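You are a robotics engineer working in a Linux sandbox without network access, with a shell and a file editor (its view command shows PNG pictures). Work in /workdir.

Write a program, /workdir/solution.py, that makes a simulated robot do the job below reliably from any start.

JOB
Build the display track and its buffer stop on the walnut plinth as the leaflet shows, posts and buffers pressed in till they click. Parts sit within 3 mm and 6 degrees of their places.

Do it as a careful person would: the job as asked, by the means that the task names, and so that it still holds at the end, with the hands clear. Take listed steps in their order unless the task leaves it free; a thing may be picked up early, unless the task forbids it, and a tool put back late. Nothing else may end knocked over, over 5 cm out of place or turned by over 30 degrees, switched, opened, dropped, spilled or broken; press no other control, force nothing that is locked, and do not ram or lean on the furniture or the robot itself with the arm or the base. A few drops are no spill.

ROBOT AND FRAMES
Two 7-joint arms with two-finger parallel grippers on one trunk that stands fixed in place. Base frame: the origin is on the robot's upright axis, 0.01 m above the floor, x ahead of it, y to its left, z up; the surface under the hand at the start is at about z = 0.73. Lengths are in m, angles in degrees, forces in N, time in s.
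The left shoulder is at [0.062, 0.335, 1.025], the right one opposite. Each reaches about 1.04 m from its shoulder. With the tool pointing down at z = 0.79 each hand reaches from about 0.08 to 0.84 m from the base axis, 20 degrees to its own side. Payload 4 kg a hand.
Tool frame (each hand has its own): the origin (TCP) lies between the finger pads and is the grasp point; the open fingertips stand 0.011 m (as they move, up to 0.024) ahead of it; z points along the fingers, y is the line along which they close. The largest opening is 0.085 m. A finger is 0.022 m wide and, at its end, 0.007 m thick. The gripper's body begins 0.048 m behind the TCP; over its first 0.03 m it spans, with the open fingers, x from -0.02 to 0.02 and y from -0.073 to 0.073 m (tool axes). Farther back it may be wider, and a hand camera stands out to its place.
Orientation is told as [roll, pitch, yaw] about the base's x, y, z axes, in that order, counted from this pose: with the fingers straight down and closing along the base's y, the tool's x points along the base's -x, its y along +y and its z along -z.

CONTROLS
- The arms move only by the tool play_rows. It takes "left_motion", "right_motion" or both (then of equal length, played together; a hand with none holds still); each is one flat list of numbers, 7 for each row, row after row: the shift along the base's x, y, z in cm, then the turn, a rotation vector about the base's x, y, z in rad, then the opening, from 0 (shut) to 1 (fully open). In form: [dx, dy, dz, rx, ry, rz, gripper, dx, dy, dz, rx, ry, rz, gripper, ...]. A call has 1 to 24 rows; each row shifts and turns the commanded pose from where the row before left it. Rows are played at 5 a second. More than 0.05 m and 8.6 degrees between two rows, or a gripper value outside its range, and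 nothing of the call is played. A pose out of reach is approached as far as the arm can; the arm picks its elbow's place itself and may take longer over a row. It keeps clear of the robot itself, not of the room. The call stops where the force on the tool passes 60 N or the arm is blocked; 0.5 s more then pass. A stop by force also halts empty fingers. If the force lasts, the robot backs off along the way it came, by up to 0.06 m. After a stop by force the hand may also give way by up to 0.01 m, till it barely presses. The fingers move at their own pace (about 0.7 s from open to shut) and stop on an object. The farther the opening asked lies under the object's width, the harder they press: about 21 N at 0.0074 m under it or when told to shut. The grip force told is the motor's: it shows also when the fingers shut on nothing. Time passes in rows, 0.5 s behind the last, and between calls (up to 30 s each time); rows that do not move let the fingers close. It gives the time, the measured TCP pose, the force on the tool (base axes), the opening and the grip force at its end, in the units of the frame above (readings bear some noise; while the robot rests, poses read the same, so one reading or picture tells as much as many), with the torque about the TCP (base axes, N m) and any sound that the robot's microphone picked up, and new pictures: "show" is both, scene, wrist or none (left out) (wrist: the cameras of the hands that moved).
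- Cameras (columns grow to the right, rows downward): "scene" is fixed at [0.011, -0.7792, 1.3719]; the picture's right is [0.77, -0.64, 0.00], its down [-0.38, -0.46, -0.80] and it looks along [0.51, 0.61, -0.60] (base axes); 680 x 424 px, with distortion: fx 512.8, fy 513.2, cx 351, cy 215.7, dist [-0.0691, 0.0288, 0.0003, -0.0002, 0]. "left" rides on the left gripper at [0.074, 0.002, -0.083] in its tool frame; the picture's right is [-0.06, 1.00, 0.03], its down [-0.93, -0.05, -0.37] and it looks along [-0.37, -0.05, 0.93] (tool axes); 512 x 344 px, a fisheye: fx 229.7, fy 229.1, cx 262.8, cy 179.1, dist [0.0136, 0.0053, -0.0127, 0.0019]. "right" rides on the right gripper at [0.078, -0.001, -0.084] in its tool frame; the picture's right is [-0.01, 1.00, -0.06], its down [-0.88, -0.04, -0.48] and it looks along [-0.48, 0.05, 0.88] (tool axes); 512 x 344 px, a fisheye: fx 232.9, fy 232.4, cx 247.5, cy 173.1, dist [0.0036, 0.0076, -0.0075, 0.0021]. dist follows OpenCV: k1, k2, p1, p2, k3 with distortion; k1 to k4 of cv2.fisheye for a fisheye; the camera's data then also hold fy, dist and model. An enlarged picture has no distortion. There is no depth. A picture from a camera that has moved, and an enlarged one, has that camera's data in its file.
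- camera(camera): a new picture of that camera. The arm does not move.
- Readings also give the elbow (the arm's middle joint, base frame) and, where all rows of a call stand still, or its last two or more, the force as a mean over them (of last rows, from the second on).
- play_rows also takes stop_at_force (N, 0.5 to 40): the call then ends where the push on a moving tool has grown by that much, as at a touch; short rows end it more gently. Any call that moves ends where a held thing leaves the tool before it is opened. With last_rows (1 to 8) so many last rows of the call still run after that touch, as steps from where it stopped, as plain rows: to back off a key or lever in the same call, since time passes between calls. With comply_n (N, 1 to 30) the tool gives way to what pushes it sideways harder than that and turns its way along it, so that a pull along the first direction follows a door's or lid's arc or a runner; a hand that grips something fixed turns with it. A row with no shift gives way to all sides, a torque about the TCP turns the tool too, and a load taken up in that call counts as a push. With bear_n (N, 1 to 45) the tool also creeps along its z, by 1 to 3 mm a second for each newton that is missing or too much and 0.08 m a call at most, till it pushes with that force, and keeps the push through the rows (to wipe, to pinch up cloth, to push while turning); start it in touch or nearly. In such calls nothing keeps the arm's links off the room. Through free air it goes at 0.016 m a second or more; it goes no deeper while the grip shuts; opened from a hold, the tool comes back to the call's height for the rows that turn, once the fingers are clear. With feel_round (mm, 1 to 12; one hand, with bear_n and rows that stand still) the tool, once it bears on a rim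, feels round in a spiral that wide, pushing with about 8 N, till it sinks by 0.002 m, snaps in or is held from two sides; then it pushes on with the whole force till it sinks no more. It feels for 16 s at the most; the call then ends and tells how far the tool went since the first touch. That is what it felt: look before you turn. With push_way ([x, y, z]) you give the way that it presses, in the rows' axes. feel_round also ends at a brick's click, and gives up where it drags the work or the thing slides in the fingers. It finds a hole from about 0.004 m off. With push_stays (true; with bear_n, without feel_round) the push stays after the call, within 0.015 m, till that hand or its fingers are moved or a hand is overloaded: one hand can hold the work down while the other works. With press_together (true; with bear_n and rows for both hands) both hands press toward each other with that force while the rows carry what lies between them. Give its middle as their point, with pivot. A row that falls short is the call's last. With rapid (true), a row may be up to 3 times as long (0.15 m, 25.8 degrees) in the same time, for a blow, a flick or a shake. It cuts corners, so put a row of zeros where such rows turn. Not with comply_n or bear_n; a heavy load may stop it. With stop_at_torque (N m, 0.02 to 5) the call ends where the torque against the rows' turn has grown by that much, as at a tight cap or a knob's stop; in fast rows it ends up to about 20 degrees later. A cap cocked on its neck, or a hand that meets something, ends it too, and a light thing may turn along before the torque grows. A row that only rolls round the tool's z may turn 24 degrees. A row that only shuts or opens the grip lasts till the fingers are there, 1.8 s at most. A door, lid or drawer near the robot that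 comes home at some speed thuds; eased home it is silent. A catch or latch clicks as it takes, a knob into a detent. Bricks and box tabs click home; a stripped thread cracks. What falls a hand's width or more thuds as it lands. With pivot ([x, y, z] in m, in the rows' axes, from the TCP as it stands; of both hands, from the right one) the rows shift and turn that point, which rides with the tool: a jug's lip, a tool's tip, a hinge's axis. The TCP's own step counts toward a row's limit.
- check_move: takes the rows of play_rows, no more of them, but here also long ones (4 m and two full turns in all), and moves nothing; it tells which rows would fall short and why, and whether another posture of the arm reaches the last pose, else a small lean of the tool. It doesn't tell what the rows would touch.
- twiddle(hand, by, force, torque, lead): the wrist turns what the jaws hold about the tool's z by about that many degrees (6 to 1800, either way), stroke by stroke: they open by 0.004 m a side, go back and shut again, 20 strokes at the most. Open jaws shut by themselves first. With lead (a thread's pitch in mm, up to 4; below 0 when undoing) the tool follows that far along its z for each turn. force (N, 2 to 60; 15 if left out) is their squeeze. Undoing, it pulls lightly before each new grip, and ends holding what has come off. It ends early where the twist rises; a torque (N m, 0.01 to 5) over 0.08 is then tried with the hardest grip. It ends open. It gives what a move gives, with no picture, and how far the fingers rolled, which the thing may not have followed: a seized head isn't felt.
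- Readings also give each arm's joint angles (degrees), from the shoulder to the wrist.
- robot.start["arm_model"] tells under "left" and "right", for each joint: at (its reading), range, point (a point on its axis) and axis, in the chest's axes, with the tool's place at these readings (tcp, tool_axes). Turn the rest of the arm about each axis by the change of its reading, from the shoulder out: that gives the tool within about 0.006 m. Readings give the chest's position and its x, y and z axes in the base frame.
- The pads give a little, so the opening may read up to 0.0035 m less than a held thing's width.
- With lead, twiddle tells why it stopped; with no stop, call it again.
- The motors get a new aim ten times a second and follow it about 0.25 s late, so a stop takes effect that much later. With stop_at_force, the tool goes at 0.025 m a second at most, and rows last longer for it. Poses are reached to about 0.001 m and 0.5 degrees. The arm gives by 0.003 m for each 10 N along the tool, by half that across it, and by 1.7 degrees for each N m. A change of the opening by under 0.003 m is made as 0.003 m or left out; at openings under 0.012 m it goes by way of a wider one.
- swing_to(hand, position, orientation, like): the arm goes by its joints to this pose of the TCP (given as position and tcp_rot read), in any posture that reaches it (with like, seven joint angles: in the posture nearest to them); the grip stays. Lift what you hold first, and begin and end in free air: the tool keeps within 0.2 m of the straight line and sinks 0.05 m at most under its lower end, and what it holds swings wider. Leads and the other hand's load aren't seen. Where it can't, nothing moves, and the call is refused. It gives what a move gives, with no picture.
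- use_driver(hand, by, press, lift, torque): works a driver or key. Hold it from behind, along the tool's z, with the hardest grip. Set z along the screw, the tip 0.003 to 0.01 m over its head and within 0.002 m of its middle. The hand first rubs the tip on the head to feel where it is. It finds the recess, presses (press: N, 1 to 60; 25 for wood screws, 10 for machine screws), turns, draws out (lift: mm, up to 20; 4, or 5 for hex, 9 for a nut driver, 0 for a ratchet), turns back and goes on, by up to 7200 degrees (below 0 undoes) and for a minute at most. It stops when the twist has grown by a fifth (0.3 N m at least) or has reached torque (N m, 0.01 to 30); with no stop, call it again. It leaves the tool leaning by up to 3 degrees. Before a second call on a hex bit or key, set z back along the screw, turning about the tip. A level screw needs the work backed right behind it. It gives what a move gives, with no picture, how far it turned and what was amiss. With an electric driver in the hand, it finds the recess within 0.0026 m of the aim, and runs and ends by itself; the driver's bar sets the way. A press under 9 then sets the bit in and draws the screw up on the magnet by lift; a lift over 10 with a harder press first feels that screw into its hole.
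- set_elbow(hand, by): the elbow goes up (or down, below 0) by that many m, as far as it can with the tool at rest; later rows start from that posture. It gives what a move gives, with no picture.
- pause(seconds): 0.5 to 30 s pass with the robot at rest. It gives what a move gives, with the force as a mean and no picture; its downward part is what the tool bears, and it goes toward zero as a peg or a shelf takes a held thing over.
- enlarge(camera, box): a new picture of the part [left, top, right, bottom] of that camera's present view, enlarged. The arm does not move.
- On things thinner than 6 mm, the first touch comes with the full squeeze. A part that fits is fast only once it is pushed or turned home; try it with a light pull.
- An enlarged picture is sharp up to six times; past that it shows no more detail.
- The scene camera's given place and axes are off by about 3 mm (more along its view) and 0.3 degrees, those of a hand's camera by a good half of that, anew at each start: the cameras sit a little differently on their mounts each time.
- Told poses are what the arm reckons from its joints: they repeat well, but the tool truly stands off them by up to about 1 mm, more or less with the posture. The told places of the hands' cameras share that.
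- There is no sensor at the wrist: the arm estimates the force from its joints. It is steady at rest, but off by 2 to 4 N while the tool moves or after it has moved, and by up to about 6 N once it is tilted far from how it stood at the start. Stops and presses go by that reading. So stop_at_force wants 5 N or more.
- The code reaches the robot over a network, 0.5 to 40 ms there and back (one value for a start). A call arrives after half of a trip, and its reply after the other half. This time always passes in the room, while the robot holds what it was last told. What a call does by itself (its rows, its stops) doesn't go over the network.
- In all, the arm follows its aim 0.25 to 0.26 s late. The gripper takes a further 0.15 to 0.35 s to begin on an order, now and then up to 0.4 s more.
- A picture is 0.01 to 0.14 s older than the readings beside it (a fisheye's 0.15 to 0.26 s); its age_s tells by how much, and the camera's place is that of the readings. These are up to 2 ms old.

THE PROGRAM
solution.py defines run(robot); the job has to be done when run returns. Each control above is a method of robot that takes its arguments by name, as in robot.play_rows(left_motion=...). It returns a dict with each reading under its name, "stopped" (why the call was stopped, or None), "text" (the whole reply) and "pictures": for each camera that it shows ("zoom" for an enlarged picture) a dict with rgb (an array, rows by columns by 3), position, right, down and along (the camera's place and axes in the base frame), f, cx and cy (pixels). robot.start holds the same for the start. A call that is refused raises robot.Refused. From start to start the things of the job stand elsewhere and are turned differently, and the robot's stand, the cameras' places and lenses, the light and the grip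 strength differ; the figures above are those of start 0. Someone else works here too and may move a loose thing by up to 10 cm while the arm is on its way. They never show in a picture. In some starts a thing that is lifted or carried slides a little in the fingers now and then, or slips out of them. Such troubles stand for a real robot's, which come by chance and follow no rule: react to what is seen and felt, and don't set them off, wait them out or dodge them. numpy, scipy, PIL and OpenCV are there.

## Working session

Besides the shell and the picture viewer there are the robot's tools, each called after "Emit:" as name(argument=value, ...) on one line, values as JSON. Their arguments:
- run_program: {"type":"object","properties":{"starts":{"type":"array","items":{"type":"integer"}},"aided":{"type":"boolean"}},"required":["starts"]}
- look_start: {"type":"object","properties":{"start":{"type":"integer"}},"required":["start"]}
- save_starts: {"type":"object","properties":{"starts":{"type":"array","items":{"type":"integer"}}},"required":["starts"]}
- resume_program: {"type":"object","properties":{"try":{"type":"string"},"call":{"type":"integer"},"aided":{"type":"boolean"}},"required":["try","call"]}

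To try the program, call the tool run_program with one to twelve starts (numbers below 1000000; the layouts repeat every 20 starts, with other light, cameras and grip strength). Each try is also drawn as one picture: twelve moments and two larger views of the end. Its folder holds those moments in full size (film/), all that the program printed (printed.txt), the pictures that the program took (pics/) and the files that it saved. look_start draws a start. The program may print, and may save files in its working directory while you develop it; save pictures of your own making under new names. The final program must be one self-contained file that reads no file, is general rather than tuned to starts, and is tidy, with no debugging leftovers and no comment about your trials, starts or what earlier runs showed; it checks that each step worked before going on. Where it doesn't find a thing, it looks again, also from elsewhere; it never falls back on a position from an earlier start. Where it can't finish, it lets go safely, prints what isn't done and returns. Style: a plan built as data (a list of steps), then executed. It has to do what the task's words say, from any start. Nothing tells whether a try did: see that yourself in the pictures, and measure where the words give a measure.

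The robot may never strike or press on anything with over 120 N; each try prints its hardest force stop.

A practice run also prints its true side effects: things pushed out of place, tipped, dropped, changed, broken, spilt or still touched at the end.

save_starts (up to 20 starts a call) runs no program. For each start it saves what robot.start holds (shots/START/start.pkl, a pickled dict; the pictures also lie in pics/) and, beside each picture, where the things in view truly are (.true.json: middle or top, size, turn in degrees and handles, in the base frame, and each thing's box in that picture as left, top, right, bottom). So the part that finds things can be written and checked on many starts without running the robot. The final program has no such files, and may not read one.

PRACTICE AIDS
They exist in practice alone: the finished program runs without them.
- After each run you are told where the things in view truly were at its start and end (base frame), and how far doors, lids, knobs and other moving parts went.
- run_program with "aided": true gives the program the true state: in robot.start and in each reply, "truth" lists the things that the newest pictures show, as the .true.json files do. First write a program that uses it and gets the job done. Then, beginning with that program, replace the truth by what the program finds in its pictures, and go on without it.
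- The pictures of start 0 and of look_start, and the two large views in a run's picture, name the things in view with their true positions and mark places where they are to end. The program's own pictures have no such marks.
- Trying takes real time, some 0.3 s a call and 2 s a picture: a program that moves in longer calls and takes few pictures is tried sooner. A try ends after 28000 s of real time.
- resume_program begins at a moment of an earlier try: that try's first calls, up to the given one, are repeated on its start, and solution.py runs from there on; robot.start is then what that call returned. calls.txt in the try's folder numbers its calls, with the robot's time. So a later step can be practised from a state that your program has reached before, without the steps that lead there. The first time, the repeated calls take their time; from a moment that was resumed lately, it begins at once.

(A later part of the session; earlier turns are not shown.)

```bash
cd /workdir && cat src/50_planner.py
```

```text
# --------------------------------------------------------------------------
# Planning: routes, grasps and handovers
# --------------------------------------------------------------------------

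STAND_OFF = 45 * MM
PICK_SLACKS, PUT_SLACKS = (14, 9, 5), (7,)
EASY_LEAN = 47
LEANS_AND_ROLLS = [(EASY_LEAN, (0,)), (EASY_LEAN, (0, -6, 6, -13, 13)), (70, (0, -13, 13))]
DETOURS = [(0, 0), (0, 40), (50, 40), (0, 90), (90, 90), (170, 90), (60, 180), (200, 200)]


def glide(start, end, long_way=False, stride=15 * MM, twist=6):
    """Poses from start to end; the tool leans the short way and rolls either way."""
    axis, lean = np.cross(start[:3, 2], end[:3, 2]), angle(start[:3, 2], end[:3, 2])
    roll = heading(turned(start, axis, lean)[:3, :3].T @ end[:3, 0])
    roll -= np.copysign(360, roll) * long_way
    shift = end[:3, 3] - start[:3, 3]
    count = int(max(np.linalg.norm(shift) / stride, np.hypot(lean, roll) / twist)) + 1
    return [shifted(turned(start, axis, lean * t) @ turn(Z, roll * t), shift * t)
            for t in np.arange(1, count + 1) / count]


def followable(arm, poses):
    """Whether the arm can pass through the poses without winding its wrist past the end of its range."""
    rolls = arm.joints[6:]
    for pose in poses:
        options = arm.linkage.postures(pose)[:, 6]
        rolls = options[np.any(np.abs(options[:, None] - rolls) < 90, axis=1)]
        if not len(rolls):
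            return False
    return True


def routes(arm, room, goal):
    """Free ways to the goal as lists of poses: first those well within the joints' ranges, the direct ones first."""
    start, opening = arm.aim, arm.width
    margin = min(15 * MM, *(room.gap(arm, pose, opening, arm.load) - 2 * MM for pose in (start, goal)))
    for easy, (back, up), long_way in itertools.product((True, False), DETOURS, (False, True)):
        first, last = (shifted(pose, np.array([-back, 0, up]) * MM) for pose in (start, goal))
        for via, pose in ((first, start), (last, goal)):
            via[0, 3] = max(via[0, 3], min(pose[0, 3], 0.3))
            via[2, 3] = max(pose[2, 3], min(start[2, 3], goal[2, 3]) + up * MM)
        legs = [(start, first, False), (first, last, long_way), (last, goal, False)]
        legs = [leg for leg in legs if leg[2] or not np.allclose(leg[0], leg[1])]
        if (followable(arm, [pose for leg in legs for pose in glide(*leg, 80 * MM, 25)]) == easy
                and all(room.gap(arm, pose, opening, arm.load) > margin for leg in legs for pose in glide(*leg))):
            yield [pose for leg in legs for pose in (leg[0], *glide(*leg, 34 * MM, 7.5))][1:] or [goal]


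def backed(pose, distance=STAND_OFF):
    return pose @ frame(-distance * Z)


@dataclass(eq=False)
class Grasp:
    """The tool's pose in a part's frame, the width between the pads, and how awkward a hold it is."""
    tool: np.ndarray
    width: float
    cost: float


@lru_cache(maxsize=None)
def grasps(scale, *pinches):
    found = []
    for rank, pinch in enumerate(pinches):
        forward = -Z if pinch.axis is not Z else -X
        base = frame(axes=np.column_stack([np.cross(pinch.axis, forward), pinch.axis, forward]))
        for spot, offset, pitch, flip, bite in itertools.product(pinch.spots, pinch.offsets, range(0, 360, 15), (0, 180), pinch.bites):
            tool = frame(np.array(spot) * scale * MM) @ base @ turn(Y, pitch) @ frame(offset * MM * X) @ turn(Z, flip)
            width = pinch.width * scale * MM
            cost = 40 * rank + 0.5 * (np.linalg.norm(np.subtract(spot, pinch.spots[0])) + offset) + 2.5 * (pinch.bites[0] - bite)
            found.append(Grasp(backed(tool, fingertip(width) - bite * scale * MM), width, cost))
    return found


@dataclass(eq=False)
class Hold:
    """An arm with a grasp on a part, which is taken as spun about its axis, and how far the jaws may open."""
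    arm: Arm
    grasp: Grasp
    spin: np.ndarray
    opening: float
    cost: float

    def tool(self, pose):
        return pose @ self.spin @ self.grasp.tool

    def twins(self, spins):
        """The same hold, told for each of the spins that leave the part unchanged."""
        return [replace(self, grasp=replace(self.grasp, tool=turn(Z, spin) @ self.grasp.tool), spin=self.spin @ turn(Z, -spin))
                for spin in spins]


def strain(arm, poses):
    """How near the arm comes to poses that failed it and to the ends of its ranges; infinite beyond those."""
    postures = [arm.linkage.postures(pose) for pose in poses]
    if not all(map(len, postures)) or np.ptp([joints[0, 6] for joints in postures]) > 90:
        return np.inf
    stretch = max(map(arm.linkage.stretch, poses))
    snags = sum(np.all(np.less(apart(poses[0], snag), (60 * MM, 12))) for snag in arm.snags)
    return (40 * snags + 300 * max(0, stretch - 0.95) + 0.3 * max(0, abs(postures[0][0, 6]) - 140)
            + 3 * (len(ELBOWS) - min(map(len, postures))) + 30 * max(0, -arm.side * poses[0][1, 3]))


def holds(arm, room, pose, choice, slacks, kind, most_lean, rolls=(0,)):
    """The ways in which the arm can reach a part at that pose; the best for each grasp of the choice.

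    Jaws that come in rolled tip the part by that much as they shut.
    """
    best = {}
    spins, rolls = [turn(Z, spin) for spin in KINDS[kind].spins], [turn(X, roll) for roll in rolls]
    for roll, grasp, spin in itertools.product(rolls, choice, spins):
        if roll is not rolls[0]:
            tips = backed(grasp.tool, -fingertip(grasp.width))
            spin = spin @ tips @ roll @ inverse(tips)
        tool = pose @ spin @ grasp.tool
        if -tool[2, 2] < np.cos(np.radians(most_lean)) or abs(tool[2, 1]) > most_lean / 150:
            continue
        cost = grasp.cost + 0.4 * angle(tool[:3, 2], -Z) + (20 if roll is rolls[0] else 100) * abs(tool[2, 1])
        if grasp in best and best[grasp].cost <= cost or arm.linkage.stretch(tool) > 0.99:
            continue
        for slack in slacks:
            opening = grasp.width + slack * MM
            if room.gap(arm, tool, opening) > 1.2 * MM:
                cost += 1.5 * (slacks[0] - slack) + strain(arm, [tool, backed(tool), shifted(tool, STAND_OFF * Z)])
                clear = min(room.gap(arm, backed(tool, d), opening) - d / 15 for d in (15 * MM, STAND_OFF)) > 0
                if clear and cost < (best[grasp].cost if grasp in best else np.inf):
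                    best[grasp] = Hold(arm, grasp, spin, opening, cost)
                break
    return best


def plan_poke(arms, room, point):
    """An arm and a tool pose that set the shut fingertips on a point from above."""
    options = []
    for arm, yaw, lean in itertools.product(arms, range(0, 360, 30), (0, -15, 15, -30, 30)):
        tip = np.array([11 * MM * np.sign(lean), 0, fingertip(0)])
        tool = frame(point) @ turn(Z, yaw) @ turn(Y, -lean) @ FINGERS_DOWN @ frame(-tip)
        if room.gap(arm, shifted(tool, 5 * MM * Z), 0) > 3 * MM:
            options.append((abs(lean) + strain(arm, [tool, backed(tool)]) + 0.02 * apart(arm.pose, tool)[1]
                            + 20 * apart(arm.pose, tool)[0], arm, tool))
    return cheapest(options, "no hand can reach there")


def plan_brace(arm, room, point, way):
    """A tool pose that sets the arm's shut fingertips against a point, to take a level push along that way."""
    options, tip = [], np.array([11 * MM, 0, fingertip(0)])
    for yaw, lean, flip in itertools.product((0, -20, 20), (60, 52, 45), (180, 0)):
        tool = frame(point) @ turn(Z, heading(way) + yaw) @ turn(Y, lean) @ FINGERS_DOWN @ frame(-tip) @ turn(Z, flip)
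        if room.gap(arm, shifted(tool, 12 * MM * way), 0) > 8 * MM:
            options.append((abs(yaw) - lean - flip / 18 + strain(arm, [tool, backed(tool)]), tool))
    return cheapest(options, "there is no room to hold against the push")[0]


def plan_scoop(bench, arms, part):
    """A hold and its tool pose, with jaws that go round the whole of a small part, however it lies."""
    choice = grasps(bench.scale, Pinch(Y, KINDS[part.kind].length, [(0, 0, 0)], (-3, -6), (0, -4, 4, -8, 8)))
    foot, room = frame(np.r_[part.middle[:2], part.corners[:, 2].min()]), bench.room(but=part)
    return cheapest([(hold.cost, hold, hold.tool(foot @ turn(Z, yaw))) for arm in arms for yaw in (0, 10, 20)
                     for hold in holds(arm, room, foot @ turn(Z, yaw), choice, PICK_SLACKS, part.kind, 20).values()],
                    f"the {part.kind} is wedged")


def plan_vantage(arms, room, target, offset):
    """An arm and a tool pose from which its camera sees the target, from about that offset."""
    options = []
    for arm, pull, yaw in itertools.product(arms, (0, 0.06, 0.12, 0.2), range(0, 360, 30)):
        eye = target + offset + pull * unit((np.array([0.35, 0.3 * arm.side, 0]) - target - offset) * (1, 1, 0))
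        tool = turn(Z, yaw) @ FINGERS_DOWN
        sight = tool[:3, :3] @ (Z - 0.15 * X)
        tool = turned(tool, np.cross(sight, target - eye), angle(sight, target - eye))
        tool = shifted(tool, eye - apply(tool, arm.camera[:3, 3]))
        cost = 300 * pull + strain(arm, [tool]) + 0.05 * apart(arm.pose, tool)[1] + 20 * apart(arm.pose, tool)[0]
        if cost < min([np.inf] + [option[0] for option in options]) and room.gap(arm, tool, FULL_OPENING) > 15 * MM:
            options.append((cost, arm, tool))
    return cheapest(options, "no hand can look there")


def within_reach(arm, room, wish, target):
    """A free pose that the arm reaches, from which the target looks much as from the wished one."""
    across = np.cross(Z, arm.linkage.shoulder - target)
    poses = [(lean + 0.4 * abs(roll), turned(wish @ turn(Z, roll), across, lean, target))
             for lean, roll in itertools.product(range(0, 50, 8), (0, -20, 20))]
    return cheapest([(cost + strain(arm, [pose]), pose) for cost, pose in poses
                     if room.gap(arm, pose, FULL_OPENING) > 18 * MM], "the hand cannot get there")[0]


def cheapest(options, complaint):
    cost, *choice = min(options, key=lambda option: option[0], default=[np.inf])
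    if cost == np.inf:
        raise Setback(complaint)
    return choice


def leave_room(giver, taker):
    """Whether two holds leave each other room on one part."""
    giving = Room(giver.arm.body(giver.grasp.tool, giver.grasp.width + 12 * MM))
    return all(giving.gap_to(apply(piece.pose, piece.shape.skin(10 * MM)), 9 * MM, 8 * MM) > 8 * MM
               for back in (0, 20 * MM, STAND_OFF)
               for piece in taker.arm.body(backed(taker.grasp.tool, back), taker.grasp.width + 16 * MM))


def meeting(room, part, giver, taker, place):
    """A pose at that place for a part that passes from one hold to the other, or None."""
    first, second = giver.grasp.tool[:3, 2], taker.grasp.tool[:3, 2]
    left, up = unit(second - first) * giver.arm.side, -unit(first + second)
    level = frame(axes=np.array([np.cross(left, up), left, up])) @ frame(-part.at(frame()).middle)
    options = []
    for yaw, pitch in itertools.product((0, -20, 20, -40, 40), (0, -25, 25, -55, 55, -85, 85)):
        pose = frame(place) @ turn(Z, yaw) @ turn(Y, pitch) @ level
        tools = [(hold.arm, pose @ hold.grasp.tool) for hold in (giver, taker)]
        cost = 0.2 * (abs(yaw) + abs(pitch)) + sum(strain(arm, [tool, backed(tool)]) for arm, tool in tools)
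        if cost < 35 and all(room.gap(arm, tool, 40 * MM, part.at(inverse(tool) @ pose)) > 12 * MM for arm, tool in tools):
            options.append((cost, pose))
    return min(options, key=lambda option: option[0])[1] if options else None


@dataclass
class Transfer:
    """A part is picked with one hold and put with another, or with the same.

    It is handed over at the meeting pose, if there is one. It goes to its seat,
    or first to a stopover on the table, where it can be taken anew.
    """
    part: Thing
    pick: Hold
    put: Hold
    meeting: np.ndarray = None
    stopover: np.ndarray = None

    def __lt__(self, other):
        return self.pick.cost + self.put.cost < other.pick.cost + other.put.cost


class TransferPlanner:
    """Finds how one of some like parts can get to a seat. Helpers, arms with their tool poses, will be busy there."""

    def __init__(self, bench, arms, parts, seat, helpers, most_lean, rolls):
        self.bench, self.arms, self.parts, self.rolls = bench, arms, parts, rolls
        self.holds = partial(holds, kind=parts[0].kind, most_lean=most_lean)
        self.every = grasps(bench.scale, *KINDS[parts[0].kind].pinches)
        self.room = bench.room(but=parts[0] if len(parts) == 1 else None)
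        crowded = Room(self.room.things + [piece for arm, tool in helpers.items() for piece in arm.body(tool, 0)])
        self.puts = {arm: self.holds(arm, crowded, seat, self.every, PUT_SLACKS) for arm in arms if arm not in helpers}

    def picks(self, arm, choice):
        return [(part, pick) for part in self.parts for pick in
                self.holds(arm, self.bench.room(but=part), part.pose, choice, PICK_SLACKS, rolls=self.rolls).values()]

    def best(self):
        direct = [Transfer(part, pick, puts[pick.grasp]) for arm, puts in self.puts.items()
                  for part, pick in self.picks(arm, puts)]
        if direct:
            return min(direct)
        picks = [option for arm in self.arms for option in self.picks(arm, self.every)]
        return self.handed_over(picks) or self.by_stopover(picks)

    def handed_over(self, picks):
        picks = [(part, twin) for part, pick in picks for twin in pick.twins(KINDS[part.kind].spins)]
        puts = [put for puts in self.puts.values() for put in puts.values()]
        if not picks or not puts or KINDS[self.parts[0].kind].round:
            return None
        first, second = np.array([pick.grasp.tool for _, pick in picks]), np.array([put.grasp.tool for put in puts])
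        cosines = first[:, :3, 2] @ second[:, :3, 2].T
        fitting = np.argwhere((cosines < 0.57) & (cosines > -0.88) & (cdist(first[:, :3, 3], second[:, :3, 3]) > 40 * MM))
        pairs = sorted(Transfer(*picks[i], puts[j]) for i, j in fitting if picks[i][1].arm is not puts[j].arm)
        pairs = list(itertools.islice((pair for pair in thinned(pairs, 8000) if leave_room(pair.pick, pair.put)), 16))
        spots = [self.bench.spot(0.15, -self.bench.plinth.place[1]), *self.bench.free_spots(self.parts[0])[:2]]
        places = [spot + height * Z for spot in spots for height in (0.075, 0.1)] + [spot + 0.15 * Z for spot in spots]
        for place, pair in itertools.product(places, pairs):
            pair.meeting = meeting(self.room, pair.part, pair.pick, pair.put, place)
            if pair.meeting is not None:
                return pair
        return None

    def by_stopover(self, picks):
        """Sets a part down where it can go straight on to its seat or, failing that, where it lies free."""
        if not picks:
            return None
        part = min(picks, key=lambda option: option[1].cost)[0]
        picks = {arm: {pick.grasp: pick for other, pick in picks if other is part and pick.arm is arm} for arm in self.arms}
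        room, fallback = self.bench.room(but=part), None
        for spot, up, yaw in itertools.product(self.bench.free_spots(part), KINDS[part.kind].ups, range(0, 360, 45)):
            pose = frame(spot + 6 * MM * Z) @ turn(Z, yaw) @ resting(part.shape, up)
            if room.gap_to(apply(pose, part.shape.skin(4 * MM))) < 5 * MM:
                continue
            transfers = [Transfer(part, picks[arm][grasp], put, stopover=pose) for arm in self.arms
                         for grasp, put in self.holds(arm, room, pose, picks[arm], PICK_SLACKS[:1]).items()]
            if transfers and any(self.holds(arm, room, shifted(pose, -6 * MM * Z), puts, PICK_SLACKS[:1])
                                 for arm, puts in self.puts.items()):
                return min(transfers)
            fallback = fallback or min(transfers, default=None)
        return fallback if fallback and apart(fallback.stopover, part.pose)[0] > 40 * MM else None


def plan_transfer(bench, arms, parts, seat, helpers):
    """The transfer of one of the parts towards the seat, with as little lean and roll as will do; or None."""
    plans = (TransferPlanner(bench, arms, parts, seat, helpers, *limits).best() for limits in LEANS_AND_ROLLS)
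    return next(filter(None, plans), None)


def plan_drag(bench, part):
    """A short level shift that brings a hemmed-in part to where a hand has room over it."""
    room, skin = Room(bench.things(but=part)), apply(part.pose, part.shape.skin(4 * MM))
    funnel = part.middle + Shape().lathe([(22, 0), (45, 40), (75, 85)]).corners
    options = []
    for yaw in heading(part.pose[:3, 0]) + np.arange(0, 360, 15):
        for length in np.arange(5, 300, 5) * MM:
            shift = length * turn(Z, yaw)[:3, 0]
            if room.gap_to(skin + shift + 2 * MM * Z, 0, -2 * MM) < -2 * MM:
                break
            brink = max(0, bench.table.distance(part.middle + shift - 0.1 * Z) + 60 * MM)
            away = max(0, np.linalg.norm((part.middle + shift)[:2] - (0.45, 0)) - 0.25)
            crowding = -room.gap_to(funnel + shift, 0, -1)
            options.append((50 * (brink + crowding) + 3 * away + abs(length - 30 * MM), shift))
    return cheapest(options, f"the {part.kind} is wedged")[0]
```

```bash
cd /workdir && cat src/30_arm.py src/40_bench.py
```

```text
# --------------------------------------------------------------------------
# Arms
# --------------------------------------------------------------------------

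FULL_OPENING = 85 * MM
ELBOWS = (-45, -65, -25, -5)
JOINT_SLACK = np.array([5, 5, 5, 9, 5, 4, 7])


class Linkage:
    """An arm's kinematics, for postures with the elbow up and somewhat outward."""

    def __init__(self, model, chest):
        axes, points = unit(np.array(model["axis"])), np.array(model["point"]) + chest
        self.limits = np.array(model["range"])
        self._set_joints(axes, points)
        links = self.links(-np.array(model["at"]))
        self._set_joints(np.einsum("jab,jb->ja", links[:, :3, :3], axes),
                         np.array([apply(link, point) for link, point in zip(links, points)]))
        self.tool = links[6] @ frame(np.array(model["tcp"]) + chest, np.array(model["tool_axes"]).T)
        self.shoulder = self.points[1]
        self.span = np.linalg.norm(self.points[5] - self.shoulder)

    def _set_joints(self, axes, points):
        self.axes, self.points = axes, points
        self.twists = np.zeros((7, 4, 4))
        self.twists[:, :3, :3] = np.cross(np.eye(3), axes[:, None])
        self.twists[:, :3, 3] = np.cross(points, axes)

    def links(self, joints):
        """How far each link has moved from the straight arm."""
        radians = np.radians(joints)[..., None, None]
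        links = np.eye(4) + np.sin(radians) * self.twists + (1 - np.cos(radians)) * (self.twists @ self.twists)
        for j in range(1, 7):
            links[..., j, :, :] = links[..., j - 1, :, :] @ links[..., j, :, :]
        return links

    def wrist(self, pose):
        return apply(pose @ inverse(self.tool), self.points[5])

    def stretch(self, pose):
        return np.linalg.norm(self.wrist(pose) - self.shoulder) / self.span

    def postures(self, pose):
        """The joint angles, well inside their ranges, that give the pose: none or a few sets."""
        if self.stretch(pose) > 0.995:
            return np.zeros((0, 7))
        wrist, free = self.wrist(pose), [0, 1, 3]
        swing = heading(wrist - self.shoulder) * np.sign(self.axes[0, 2])
        joints = np.array([[swing + 0.4 * elbow, 45, elbow, 80, 0, 0, 0] for elbow in ELBOWS], float)
        for _ in range(12):
            links = self.links(joints)
            points = np.einsum("kjab,jb->kja", links[..., :3, :3], self.points) + links[..., :3, 3]
            miss = wrist - points[:, 5]
            if np.abs(miss).max() < 0.5 * MM:
                break
            axes = np.einsum("kjab,jb->kja", links[..., :3, :3], self.axes)
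            rates = np.cross(axes, points[:, 5:6] - points)[:, free]
            change = np.linalg.solve(rates @ rates.transpose(0, 2, 1) + 1e-5 * np.eye(3), rates @ miss[..., None])
            joints[:, free] += np.clip(np.degrees(change[..., 0]), -25, 25)
        basis = np.array([np.cross(self.axes[5], self.axes[4]), self.axes[5], self.axes[4]])
        rest = basis @ links[:, 3, :3, :3].transpose(0, 2, 1) @ pose[:3, :3] @ self.tool[:3, :3].T @ basis.T
        joints[:, 4:] = Rotation.from_matrix(rest).as_euler("ZYZ", degrees=True)
        joints[:, 6] *= np.sign(self.axes[4] @ self.axes[6])
        inside = (joints > self.limits[:, 0] + JOINT_SLACK) & (joints < self.limits[:, 1] - JOINT_SLACK)
        return joints[inside.all(axis=1) & (np.linalg.norm(miss, axis=1) < 2 * MM)]


class Arm:
    """One arm with its gripper and camera."""

    def __init__(self, robot, hand):
        self.robot, self.hand = robot, hand
        self.side = 1 if hand == "left" else -1
        self.linkage = Linkage(robot.start["arm_model"][hand], np.array(robot.start["chest position"]))
        self.reading = robot.start
        self.aim = self.pose
        self.jaws = min(self.width, FULL_OPENING)
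        self.mount = Mount()
        self.lens = robot.start["pictures"][hand]
        self.camera = inverse(self.pose) @ View(self.lens, self.mount, []).told
        self.wrist_shape = wrist_shape(self.camera[:3, 3])
        self.load = None
        self.dropped = None
        self.steady = True
        self.clicks = 0
        self.snags = []

    @property
    def pose(self):
        tilt = Rotation.from_euler("xyz", self.reading[self.hand + "_tcp_rot"], degrees=True)
        return frame(self.reading[self.hand + "_position"], tilt.as_matrix()) @ FINGERS_DOWN

    @property
    def width(self):
        return self.reading[self.hand + "_gripper_width"]

    @property
    def force(self):
        return np.array(self.reading[self.hand + "_contact_force"])

    @property
    def joints(self):
        return np.array(self.reading[self.hand + "_joint angles"])

    def fingers(self, pose, opening):
        return Thing("fingers", finger_shape(max(0, round(opening / MM))), pose)

    def body(self, pose, opening):
        return [self.fingers(pose, opening), Thing("wrist", self.wrist_shape, pose)]

    def carried(self, pose):
        """The load, which is kept in the tool frame, as it stands with the tool at that pose."""
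        return [self.load.at(pose @ self.load.pose)] if self.load else []

    def _rows(self, steps):
        return {self.hand + "_motion": [float(value) for step in steps
                                        for value in (*step[:3] * 100, *step[3:], self.jaws / FULL_OPENING)]}

    def call(self, control, **arguments):
        try:
            reply = getattr(self.robot, control)(**arguments)
        except self.robot.Refused as refusal:
            raise Setback(f"{control} was refused: {refusal}") from refusal
        self.clicks += any(sound in reply["text"].partition("heard:")[2] for sound in ("snap", "click"))
        return reply

    def play(self, steps, **options):
        """Plays the steps; tells whether they all ran."""
        for first in range(0, len(steps), 24):
            batch = steps[first:first + 24]
            self.reading = self.call("play_rows", **self._rows(batch), **options)
            stopped = self.reading["stopped"]
            self.steady = not (np.any(batch[-2:]) or stopped)
            for step in batch:
                self.aim = self.pose if stopped else stepped(self.aim, step)
            if self.load and (self.width < 3 * MM or "left the tool" in (stopped or "")):
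                self.dropped, self.load = self.carried(self.pose)[0], None
                raise Setback(f"the {self.dropped.kind} slipped out of the fingers")
            distance, degrees = apart(self.pose, self.aim)
            if stopped or max(distance / (15 * MM), degrees / 6) > 1 + np.linalg.norm(self.force) / 15:
                self.aim = self.pose
                return False
        return True

    def steps_through(self, poses, stride, twist=8.0):
        steps = []
        for start, end in zip([self.aim, *poses], poses):
            length, degrees = apart(start, end)
            count = int(max(length / stride, degrees / twist)) + 1
            steps += [step_between(start, end) / count] * count
        return steps

    def move(self, *poses, stride=35 * MM, rest=2, **options):
        return self.play(self.steps_through(poses, stride) + [np.zeros(6)] * rest, **options)

    def nudge(self, goal, about=None, **options):
        """Makes up what the readings say is missing to a near goal, for a point that rides with the tool.

        A small lean is left alone: the wrist would stick and throw the tool off sideways.
        """
        about = goal[:3, 3] if about is None else about
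        spin = step_between(self.pose, goal)[3:]
        if angle(self.pose[:3, 2], goal[:3, 2]) < 0.8:
            spin = (spin @ goal[:3, 2]) * goal[:3, 2]
        reached = stepped(self.pose, np.r_[0, 0, 0, spin])
        shift = about - apply(reached @ inverse(goal), about)
        return self.move(stepped(self.aim, np.r_[shift, spin]), **options)

    def can_follow(self, poses):
        poses = thinned(poses, 24)
        steps = [step_between(a, b) for a, b in zip([self.aim, *poses], poses)]
        return "fall short" not in self.call("check_move", **self._rows(steps))["text"]

    def set_jaws(self, opening):
        opening = float(np.clip(opening, 0, FULL_OPENING))
        if opening != self.jaws:
            self.jaws = opening
            self.play([np.zeros(6)] * (4 + int(abs(opening - self.width) / (25 * MM))))

    def swing(self, pose):
        """Goes to the pose by the joints, into a posture with the elbow up and out."""
        like = {"like": joints.tolist() for joints in self.linkage.postures(pose)[:1]}
        tilt = Rotation.from_matrix((pose @ FINGERS_DOWN)[:3, :3]).as_euler("xyz", degrees=True)
        self.reading = self.call("swing_to", hand=self.hand, position=pose[:3, 3].tolist(), orientation=tilt.tolist(), **like)
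        self.aim, self.steady = self.pose if self.reading["stopped"] else pose, False

    def pixels(self, points):
        return lens_project(self.lens, apply(inverse(self.pose @ self.camera @ self.mount.offset), points))

    def look(self, points=None):
        """A picture from this hand once it is at rest: the whole view, or enlarged round the points."""
        if not self.steady:
            self.play([np.zeros(6)] * 2)
        if points is None:
            picture = self.call("camera", camera=self.hand)["pictures"][self.hand]
        else:
            pixels, size = self.pixels(points), np.array(self.lens["rgb"].shape[1::-1])
            low, high = pixels.min(axis=0), pixels.max(axis=0)
            pad = np.maximum(8, (np.array([88, 40]) - (high - low)) / 2)
            rim = np.array([0.13 * size[0], 0])
            box = np.r_[np.clip(low - pad, rim, size - rim - 40), np.clip(high + pad, rim + 40, size - rim)]
            picture = self.call("enlarge", camera=self.hand, box=[int(edge) for edge in box])["pictures"]["zoom"]
        return View(picture, self.mount, [self.fingers(self.pose, self.width)])


def bear(ways, force, point):
    """From a light touch, each arm presses along its way until there is a click or that force, and eases off again.

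    An arm yields sideways under load, so they go by turns and in small steps, and keep the point on its line.
    """
    before = {arm: copy(arm) for arm in ways}

    def gone(arm):
        return apply(arm.pose @ inverse(before[arm].pose), point) - point

    for _, (arm, way) in itertools.product(range(int(force / 2) + 6), ways.items()):
        moved = arm.move(shifted(arm.aim, (2 * MM + gone(arm) @ way) * way - gone(arm)), rest=0)
        note("bear", gone(arm) * 1000, np.degrees(step_between(before[arm].pose, arm.pose)[3:]))
        if not moved or arm.clicks > before[arm].clicks or (before[arm].force - arm.force) @ way > force:
            break
    eased = {arm: shifted(before[arm].aim, gone(arm) @ way * way) for arm, way in ways.items()}
    for steps_left, arm in itertools.product(range(2 * len(ways), 0, -1), ways):
        arm.move(stepped(arm.aim, step_between(arm.aim, eased[arm]) / steps_left), stride=4 * MM, rest=0)


# --------------------------------------------------------------------------
# The bench: what is known to stand where
# --------------------------------------------------------------------------

SLAB = Shape().block((0, 2000), (-1500, 1500), (-1000, 0))


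class Bench:
    """The plinth with what is built on it, the loose parts, and everything that must be left alone."""

    def __init__(self, plinth, scale):
        self.plinth, self.scale = plinth, scale
        self.height = plinth.place[2] - 20 * MM * scale
        self.upright = plinth.pose[:3, 2]
        self.shapes = {name: kind.shape(scale) for name, kind in KINDS.items()}
        self.table = None
        self.fixtures = {}
        self.loose = []
        self.built = {}
        self.last_seen = {}

    def sized(self, drawn):
        return frame(drawn[:3, 3] * self.scale * MM, drawn[:3, :3])

    def add(self, thing):
        """Notes a thing, unless something else is known to be in its place."""
        for points, depth in ((thing.shape.core(), 0), (thing.shape.skin(4 * MM), 1.5 * MM)):
            gaps = np.min([other.distance(apply(thing.pose, points)) for other in self.things()], axis=0)
            if np.mean(gaps < -depth) > 0.15:
                return
        if KINDS[thing.kind].pinches:
            self.loose.append(thing)
        else:
            self.fixtures[thing.kind] = thing

    def lose(self, part):
        """Notes that a part is no longer where it was thought to be, but probably near there."""
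        self.loose = [other for other in self.loose if other is not part]
        self.last_seen[part.kind] = np.r_[part.middle[:2], self.height]

    def missing(self):
        """How many things of each kind are not accounted for."""
        return Counter([step.kind for step in PLAN] + ["holder", "rest"]) - Counter(t.kind for t in self.things())

    def slots(self, kind):
        """Things of that kind as they would stand in their stand."""
        stand, poses = SLOTS.get(kind, (None, []))
        return [Thing(kind, self.shapes[kind], self.fixtures[stand].pose @ self.sized(pose))
                for pose in poses if stand in self.fixtures]

    def seat(self, step):
        """Where the step's part belongs, given where the plinth or the part that takes it stands."""
        seat = self.plinth.pose @ self.sized(step.seat)
        if step.into:
            seat = self.part(step.into.name).pose @ inverse(self.seat(step.into)) @ seat
        return seat

    def way(self, step):
        return self.seat(step)[:3, :3] @ step.seat[:3, :3].T @ step.way

    def seated(self, step, short=0.0):
        """The step's part as it stands in its seat, or that far short of it."""
        return Thing(step.kind, self.shapes[step.kind], shifted(self.seat(step), -short * self.way(step)))

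    def back(self, step):
        """The point behind the step's seat where its push is taken."""
        return self.seated(step, -step.brace * MM * self.scale).place

    def part(self, name):
        return self.built[name].at(self.plinth.pose @ self.built[name].pose)

    def parts(self, but=None):
        return [self.part(name) for name in self.built if name != but]

    def mount(self, name, part):
        self.built[name] = part.at(inverse(self.plinth.pose) @ part.pose)

    def unmount(self, name, part, seen=True):
        del self.built[name]
        self.lose(part)
        if seen:
            self.loose.append(part)

    def work(self, but=None):
        """The plinth and what is built on it as one thing, standing flat on the table."""
        up = self.plinth.pose[:3, 2]
        pose = turned(self.plinth.pose, np.cross(up, self.upright), angle(up, self.upright))
        pose[2, 3] = self.height + 20 * MM * self.scale
        parts = [part for name, part in self.built.items() if name != but]
        return Thing("work", Group([self.plinth.at(frame()), *parts]), pose)

    def things(self, but=None):
        things = [self.plinth, *self.parts(), *self.fixtures.values(), *self.loose]
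        return [thing for thing in things if thing is not but]

    def spot(self, depth, aside):
        """The place on the table that far from its front and that far to the left of the plinth's middle."""
        middle = apply(inverse(self.table.pose), self.plinth.place)[1]
        return apply(self.table.pose, np.array([depth, middle + aside, 0]))

    def free_spots(self, part):
        """A few places with room for the part, well away from the table's edges; the best first."""
        spots = np.array([self.spot(x, y) for x in np.arange(0.08, 0.36, 0.02) for y in np.arange(-0.36, 0.35, 0.02)])
        gaps = [thing.distance(spots + 5 * MM * Z) for thing in self.things(but=part)]
        gaps = np.min(gaps + [-self.table.distance(spots - 0.1 * Z)], axis=0) - KINDS[part.kind].length * MM / 2
        merits = np.minimum(gaps, 45 * MM) - 0.15 * np.linalg.norm(spots[:, :2] - (0.45, 0), axis=1)
        chosen = []
        for spot in spots[np.argsort(-merits)]:
            if all(np.linalg.norm(spot - other) > 0.12 for other in chosen):
                chosen.append(spot)
        return chosen[:4]

    def room(self, but=None, extra=()):
        """Everything a hand has to keep off, with a wall right behind the table."""
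        wall = Thing("wall", SLAB, self.table.pose @ frame((TABLE.corners[:, 0].max() + 20 * MM, 0.5, 1)))
        table = Thing("table", SLAB, frame((0, 0, self.height)))
        return Room([table, wall, *self.things(but), *extra])


class Room:
    """Things to keep clear of."""
    PLENTY = 20 * MM

    def __init__(self, things):
        self.things = things
        self.low = np.array([thing.corners.min(axis=0) for thing in things])
        self.high = np.array([thing.corners.max(axis=0) for thing in things])

    def gap_to(self, points, most=PLENTY, least=0):
        """The points' clearance; it is exact only between least and most."""
        near = np.all((points.min(axis=0) < self.high + most) & (points.max(axis=0) > self.low - most), axis=1)
        for k in np.flatnonzero(near):
            close = points[points[:, 2] < self.high[k, 2] + most]
            close = close[np.all((close > self.low[k] - most) & (close < self.high[k] + most), axis=1)]
            if len(close):
                most = min(most, self.things[k].distance(close).min())
            if most < least:
                break
        return most

    def gap(self, arm, pose, opening, load=None):
        """The clearance of the arm and its load with the tool at that pose, up to PLENTY."""
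        fingers, wrist = arm.body(pose, opening)
        gap = self.gap_to(apply(pose, fingers.shape.skin(4 * MM)))
        if gap > 0:
            gap = min(gap, self.gap_to(apply(pose, wrist.shape.skin(10 * MM)), 24 * MM) - 4 * MM)
        if gap > 0:
            forearm = np.linspace(arm.linkage.wrist(pose), arm.linkage.shoulder, 15)
            gap = min(gap, self.gap_to(forearm, 70 * MM) - 50 * MM)
        if gap > 0 and load:
            gap = self.gap_to(apply(pose @ load.pose, load.shape.skin(4 * MM)), gap)
        return gap
```

```bash
cd /workdir && cat src/15_kit.py; cat res.sh br.sh tv.sh dev/dbg.py; ls -d runs/* 2>/dev/null | tail -3; ls
```

```text
# --------------------------------------------------------------------------
# The kit: how each kind of part can lie and be held, and the leaflet's steps
# --------------------------------------------------------------------------

@dataclass(frozen=True, eq=False)
class Pinch:
    """A way to hold a part, in its own frame and in mm: the jaws close along an axis, on one of the spots.

    The fingertips reach past the spot by one of the bites, and the pads' middle lies beside it by one of the offsets.
    """
    axis: np.ndarray
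    width: float
    spots: list
    bites: tuple
    offsets: tuple = (0,)


@dataclass(frozen=True, eq=False)
class Kind:
    """A kind of thing, that many mm long. It can rest with any of its ups on top.

    It is the same after each of its spins about its own z, and looks much the same from above after its turns.
    """
    shape: object
    length: float
    ups: list
    spins: tuple
    turns: tuple
    pinches: list = ()

    @property
    def round(self):
        return self.spins is ANY

    def doubt(self, rise, tilt):
        """How uncertain a first sighting is, along the thing, across it and upward."""
        swing = min(12, 500 / self.length)
        return spread(np.array([3 + self.length / 40, 3.5, rise]), np.array([tilt, min(tilt, swing), swing]))


def along(xs, z):
    return [(x, 0, z) for x in xs]


POST_BY_ITS_BACK = Pinch(Y, 12, [(11.5, 0, 46)], (6, 2))
NONE, HALF, QUARTER, ANY = (tuple(range(0, 360, step)) for step in (360, 180, 90, 30))
KINDS = {
    "plinth": Kind(plinth_shape, 340, [Z], NONE, HALF),
    "holder": Kind(holder_shape, 130, [Z], NONE, QUARTER),
    "post": Kind(post_shape, 75, [Y, -Y, X], NONE, ANY,
                 [Pinch(Y, 12, [(-2, 0, 44), (-4, 0, 14)], (12, 6)),
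                  Pinch(X, 48, [(0, 0, 6)], (3,))]),
    "beam": Kind(beam_shape, 132, [Y, -Y, Z, -Z], NONE, HALF,
                 [Pinch(Y, 14, along((0, -14, 14, -28, 28), 0), (8, 4, 0)),
                  Pinch(Z, 22, along((0, -22, 22, -36, 36), 0), (4.5, 2, -1))]),
    "sleeper": Kind(sleeper_shape, 112, [Z, Y, -Y, -Z], HALF, NONE,
                    [Pinch(Y, 16, along((0, 14, 28, 44), 0), (5, 1, -2, -4)),
                     Pinch(Z, 16, along((0, 16, 46), 0), (5, 2))]),
    "rest": Kind(rest_shape, 120, [Z], HALF, NONE),
    "rail": Kind(rail_shape, 264, [Z, Y, -Y], HALF, NONE,
                 [Pinch(Y, 8, along((0, 22, 44), 0), (5, 1, -2, -5)),
                  Pinch(Z, 18, along((0, 30, 44), 0), (2,))]),
    "lantern": Kind(lantern_shape, 37, [Z, X], ANY, ANY,
                    [Pinch(Y, 14, [(0, 0, 12), (0, 0, 17)], (9, 4.5, 0, -4)),
                     Pinch(Z, 37, along((0, 6), 9.5), (4.5, 2))]),
    "buffer": Kind(buffer_shape, 26, [unit(X + 0.2 * Z), -Z], ANY, ANY,
                   [Pinch(Y, 20, [(0, 0, 14.5)], (6.5, 4.5, 2.5), (0, 5.5, 7)),
                    Pinch(Z, 26.5, along((0, 6), 4.25), (6, 3)),
                    Pinch(Y, 15, [(0, 0, -1)], (6, 4))]),
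}

# Where the kit's own stands keep parts, in mm.
SLOTS = {
    "post": ("holder", [frame((-28, y, 0)) for y in (-28, 28)]),
    "rail": ("rest", [frame((0, y, 3)) for y in (-19, 19)]),
}

# Colours against the table's, as logarithms: brightness, red to green, green to blue; then their scatter.
TINTS = {
    "table": ((0, 0, 0), (0.2, 0.04, 0.05)),
    "trim": ((0.1, 0.22, 0.25), (0.3, 0.09, 0.11)),
    "plinth": ((-0.3, 0.29, 0.19), (0.35, 0.08, 0.08)),
    "holder": ((0.05, 0.2, 0.32), (0.3, 0.08, 0.09)),
    "rest": ((0.05, 0.2, 0.3), (0.3, 0.08, 0.09)),
    "sleeper": ((0.15, 0.2, 0.17), (0.3, 0.07, 0.06)),
    "rail": ((-0.5, 0.08, 0.04), (0.28, 0.05, 0.06)),
    "post": ((0.1, 0.12, 0.2), (0.3, 0.06, 0.07)),
    "beam": ((-0.3, 0.7, 0.2), (0.3, 0.17, 0.16)),
    "buffer": ((-0.8, 0.07, 0.04), (0.35, 0.06, 0.07)),
    "lantern": ((-0.5, 0.5, 0.7), (0.45, 0.35, 0.3)),
}


@dataclass(frozen=True, eq=False)
class Step:
    """A part and its seat on the plinth (mm; x points to the buffer stop), entered along way by depth.

    Some parts may be let go with that much leeway, and worked home from there. Some click home,
    some sit in another part, and some are free to slide along their seat. Some are pushed in
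    against the other hand, which is that far behind the seat; the post that this strains is
    then pressed down again.
    """
    name: str
    kind: str
    seat: np.ndarray
    way: np.ndarray
    depth: float
    leeway: float = 0
    clicks: bool = False
    into: "Step" = None
    slides: bool = False
    brace: float = 0
    strains: "Step" = None


RAIL_HEIGHT = 19 - POCKET_DEPTH
POSTS = [Step(f"post {n}", "post", frame((134, y, 0)), -Z, 9, 5, clicks=True) for n, y in enumerate((52, -52), 1)]
BEAM = Step("beam", "beam", frame((124, 0, 59)) @ turn(Z, 90), -Z, 18, 5)
PLAN = [
    *(Step(f"sleeper {n}", "sleeper", frame((x, 0, 8 - POCKET_DEPTH)) @ turn(Z, 90), -Z, POCKET_DEPTH)
      for n, x in enumerate(POCKETS, 1)),
    *(Step(f"rail {n}", "rail", frame((-28.5, y, RAIL_HEIGHT)), -Z, 6, slides=True) for n, y in enumerate((36, -36), 1)),
    *POSTS,
    BEAM,
    *(Step(f"buffer {n}", "buffer", frame((117, y, 59)) @ turn(Y, -90), X, 9, 5,
           clicks=True, into=BEAM, brace=14, strains=POSTS[n - 1]) for n, y in enumerate((30, -30), 1)),
    Step("lantern", "lantern", frame((124, 0, 70)), -Z, 9, into=BEAM),
]


#!/bin/sh
# res.sh RUNDIR STATE NSTEPS [extra python before]
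cat > /tmp/res.py <<X
def run(robot):
    B,steps=resumed(robot,'$1',$2)
    try:
        ${4:-pass}
        for s in steps[:$3]: B.complete(s)
        B.retire()
    except Exception as e: note(traceback.format_exc()); print("CRASH",repr(e)[:200])
    pickle.dump(LOG,open('seen.pkl','wb'))
X
/workdir/mk.sh /tmp/res.py
#!/bin/sh
# br.sh RUN [from] : outline with presses summarised
awk -v p="${2:-STEP}" '$0~p{q=1} q' /workdir/runs/$1/trace.txt | python3 -c "
import sys,re
last=None;out=''
for l in sys.stdin:
    l=re.sub(r' +',' ',l.strip()).replace('[ ','[').replace(' ]',']')
    if l.startswith('bear'): last=l.split(']')[0]+']'; continue
    if l.startswith('#'):
        if 'heard' in l: out+=' <'+l.split('heard: ')[1][:12]+' '+re.search(r'F\[.*?\]',l)[0]+'>'
        continue
    if last: out+=' '+last; last=None
    if l.startswith(('lined','check','missing','cal','leaflet','plinth','J ')): continue
    if l.startswith('fit'):
        a=l.split()
        if float(a[2])<${T:-.45}: out+=' [%s %s %s]'%tuple(a[:3])
        continue
    if l.startswith('seen'): l='('+l[l.index('short'):]+')'
    l=re.sub(r'(\d\d)\.\d*',r'\1',l); l=re.sub(r'(\.\d)\d+',r'\1',l); l=re.sub(r' cpu \d+| missing \{\}','',l)
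    out+=('\n' if l.startswith('STEP') else ' | ')+l
print('\n'.join(x[:${W:-900}] for x in out.split('\n')))
"
#!/bin/sh
# tv.sh RUN regex n : compact verbose trace
awk -v p="${2:-STEP}" '$0~p{q=1} q' /workdir/runs/$1/trace.txt | grep -vE "${X:-^lined}" | head -${3:-40} | python3 -c "
import sys,re
for l in sys.stdin:
    l=re.sub(r' +',' ',l.strip()).replace('[ ','[').replace(' ]',']')
    l=re.sub(r'J7 [-0-9.]+ \|','',l); l=re.sub(r'(stopped: )?stopped in row (\d+).*FORCE.*',r'FORCE@\2',l); l=re.sub(r\"\{'stop_at_force': ([0-9.]+)\}\",r'saf\1',l)
    l=re.sub(r' t\d+ ',' ',l); l=l.replace('moved ','').replace('d[0. 0. 0.] ','')
    if l.startswith('fit'): a=l.split(' ',3); l=' '.join(a[:3])+' '+re.sub(r'-?\d+\.\d*',lambda m:'%g'%round(float(m[0]),1),a[3])
    else: l=re.sub(r'-?\d+\.\d*',lambda m:'%g'%round(float(m[0]),2 if l[0] in 'JP' else 1),l)
    print(l[:${W:-150}])
"
import glob,pickle,sys,time
exec(''.join(open(f).read() for f in sorted(glob.glob('/workdir/src/*.py'))))
np.set_printoptions(precision=2,suppress=True,linewidth=170)
def rpose(l,h): return frame(l[h+'_position'],Rotation.from_euler('xyz',l[h+'_tcp_rot'],degrees=True).as_matrix()@FINGERS_DOWN[:3,:3])
def load(paths,mounts):
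    V={}
    for p in paths:
        for t,pic,l,tr in pickle.load(open(p,'rb')):
            h=min((h for h in HANDS if h+'_position' in l),key=lambda h:np.linalg.norm(np.array(l[h+'_position'])-pic['position']))
            v=View(pic,mounts[h],[Thing('fingers',finger_shape(round(l[h+'_gripper_width']*1000)),rpose(l,h))]); v.hand=h; v.tool=rpose(l,h); v.truth=tr
            V[t]=v
    return V
def draw(things,v,others=(),k=1,crop=False,label=''):
    im=cv2.resize(v.picture['rgb'][:,:,::-1].copy(),None,fx=k,fy=k,interpolation=cv2.INTER_CUBIC); al=[]
    for t in things:
        p=probe(t,v,1.2*MM,[o for o in others if o is not t])
        if not len(p.points): continue
        w=p.match(np.zeros(len(p.points)),.3*MM)[1]
        for u,a in zip((v.project(p.points)+.5)*k-.5,w):
            cv2.circle(im,tuple(int(c*16) for c in u),14,(0,int(255*min(1,2*a)),int(255*min(1,2-2*a))) if a>.25 else (255,0,255),-1,cv2.LINE_AA,4); al.append(u)
    if crop and al:
        al=np.array(al); c=(al.min(0)+al.max(0))/2; r=(al.max(0)-al.min(0)).max()/2*1.25
        im=cv2.warpAffine(im,np.array([[256/r,0,256-256/r*c[0]],[0,256/r,256-256/r*c[1]]]),(512,512),flags=cv2.INTER_CUBIC)
    cv2.putText(im,label,(3,14),0,.5,(0,0,0),3); cv2.putText(im,label,(3,14),0,.5,(0,255,255),1)
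    return im
def sheet(ims,n=4,out='/tmp/m.png',k=1):
    H=max(i.shape[0] for i in ims);W=max(i.shape[1] for i in ims)
    ims=[np.pad(i,((0,H-i.shape[0]),(0,W-i.shape[1]),(0,0))) for i in ims]
    n=min(n,len(ims))
    while len(ims)%n: ims.append(ims[0]*0)
    im=np.vstack([np.hstack(ims[r:r+n]) for r in range(0,len(ims),n)])
    cv2.imwrite(out,cv2.resize(im,None,fx=k,fy=k,interpolation=cv2.INTER_AREA))
def ps(T): return f"{T[:3,3]*1000} {Rotation.from_matrix(T[:3,:3]).as_euler('xyz',degrees=True)}"
def dataset(ids=None):
    exec(open('dev/aid.py').read(),globals())
    for i,(p,P,s,off,T) in sorted(pickle.load(open('dev/data.pkl','rb')).items()):
        if ids and i not in ids: continue
        V=load([p],{h:Mount(off[h],.7*MM) for h in HANDS})
        yield i,V,truth_bench(T,Bench(Thing('plinth',plinth_shape(s),P),s))
note=lambda *a:None
def unpack(p): return View(p[0],Mount(p[1],.7*MM),[Thing('fingers',finger_shape(85),p[2])])
_SH=lru_cache(None)(lambda k,s:(leaflet_shape if k=='leaflet' else KINDS[k].shape)(s))
_B={}
def seen(paths):
    for p in paths:
        for n,e in enumerate(pickle.load(open(p,'rb'))):
            k=[Thing(a,_SH(a,s),P) for a,P,s in e['known']]
            if p not in _B: _B[p]=Bench(k[0],e['known'][0][2])
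            b=copy(_B[p]); b.plinth=k[0]; b.table=Thing('table',TABLE,e['table']); b.loose=k[1:]
            e.update(b=b,guess=Thing(e['kind'],b.shapes[e['kind']],e['pose']),view=unpack(e['view']),close=unpack(e['close']),tag=p.split('start')[1].split('/')[0]+f'.{n}')
            yield e
def pics(d,pat):
    import json
    for f in sorted(glob.glob(f'{d}/pics/{pat}.json')):
        if '.true' in f or '/000_' in f: continue
        p=json.load(open(f)); p['rgb']=cv2.imread(f[:-4]+'png')[:,:,::-1].copy(); yield p
def firsts(d):
    return [View(next(pics(d,'*_'+h)),Mount(),[Thing('fingers',finger_shape(85),frame((.38,.22*s,1.06))@turn(Y,-15)@FINGERS_DOWN)]) for h,s in(('left',1),('right',-1))]
def offline(d,n):
    src=open('/workdir/dev/e6.py').read(); exec(src[src.index('def restore'):src.index('def resumed')]+src[src.index('def plan_note'):src.index('class suppress')].replace(' note(',' print('),globals())
    start,states=pickle.load(open(f'/workdir/runs/{d}/states.pkl','rb'))
    class R: pass
    R.start=start; B=Builder(R); return B,restore(B,states[n]),PLAN[[s.name for s in PLAN].index(states[n]['tag'])]
runs/045_start115
runs/046_start115
runs/047_start115
br.sh
dev
lay.py
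mk.sh
mont.py
pics
res.sh
runs
shots
solution.py
src
src_bak016
src_bak020
src_bak024
src_bak040
start0
tr.sh
trace.txt
tv.sh
xs.sh
```

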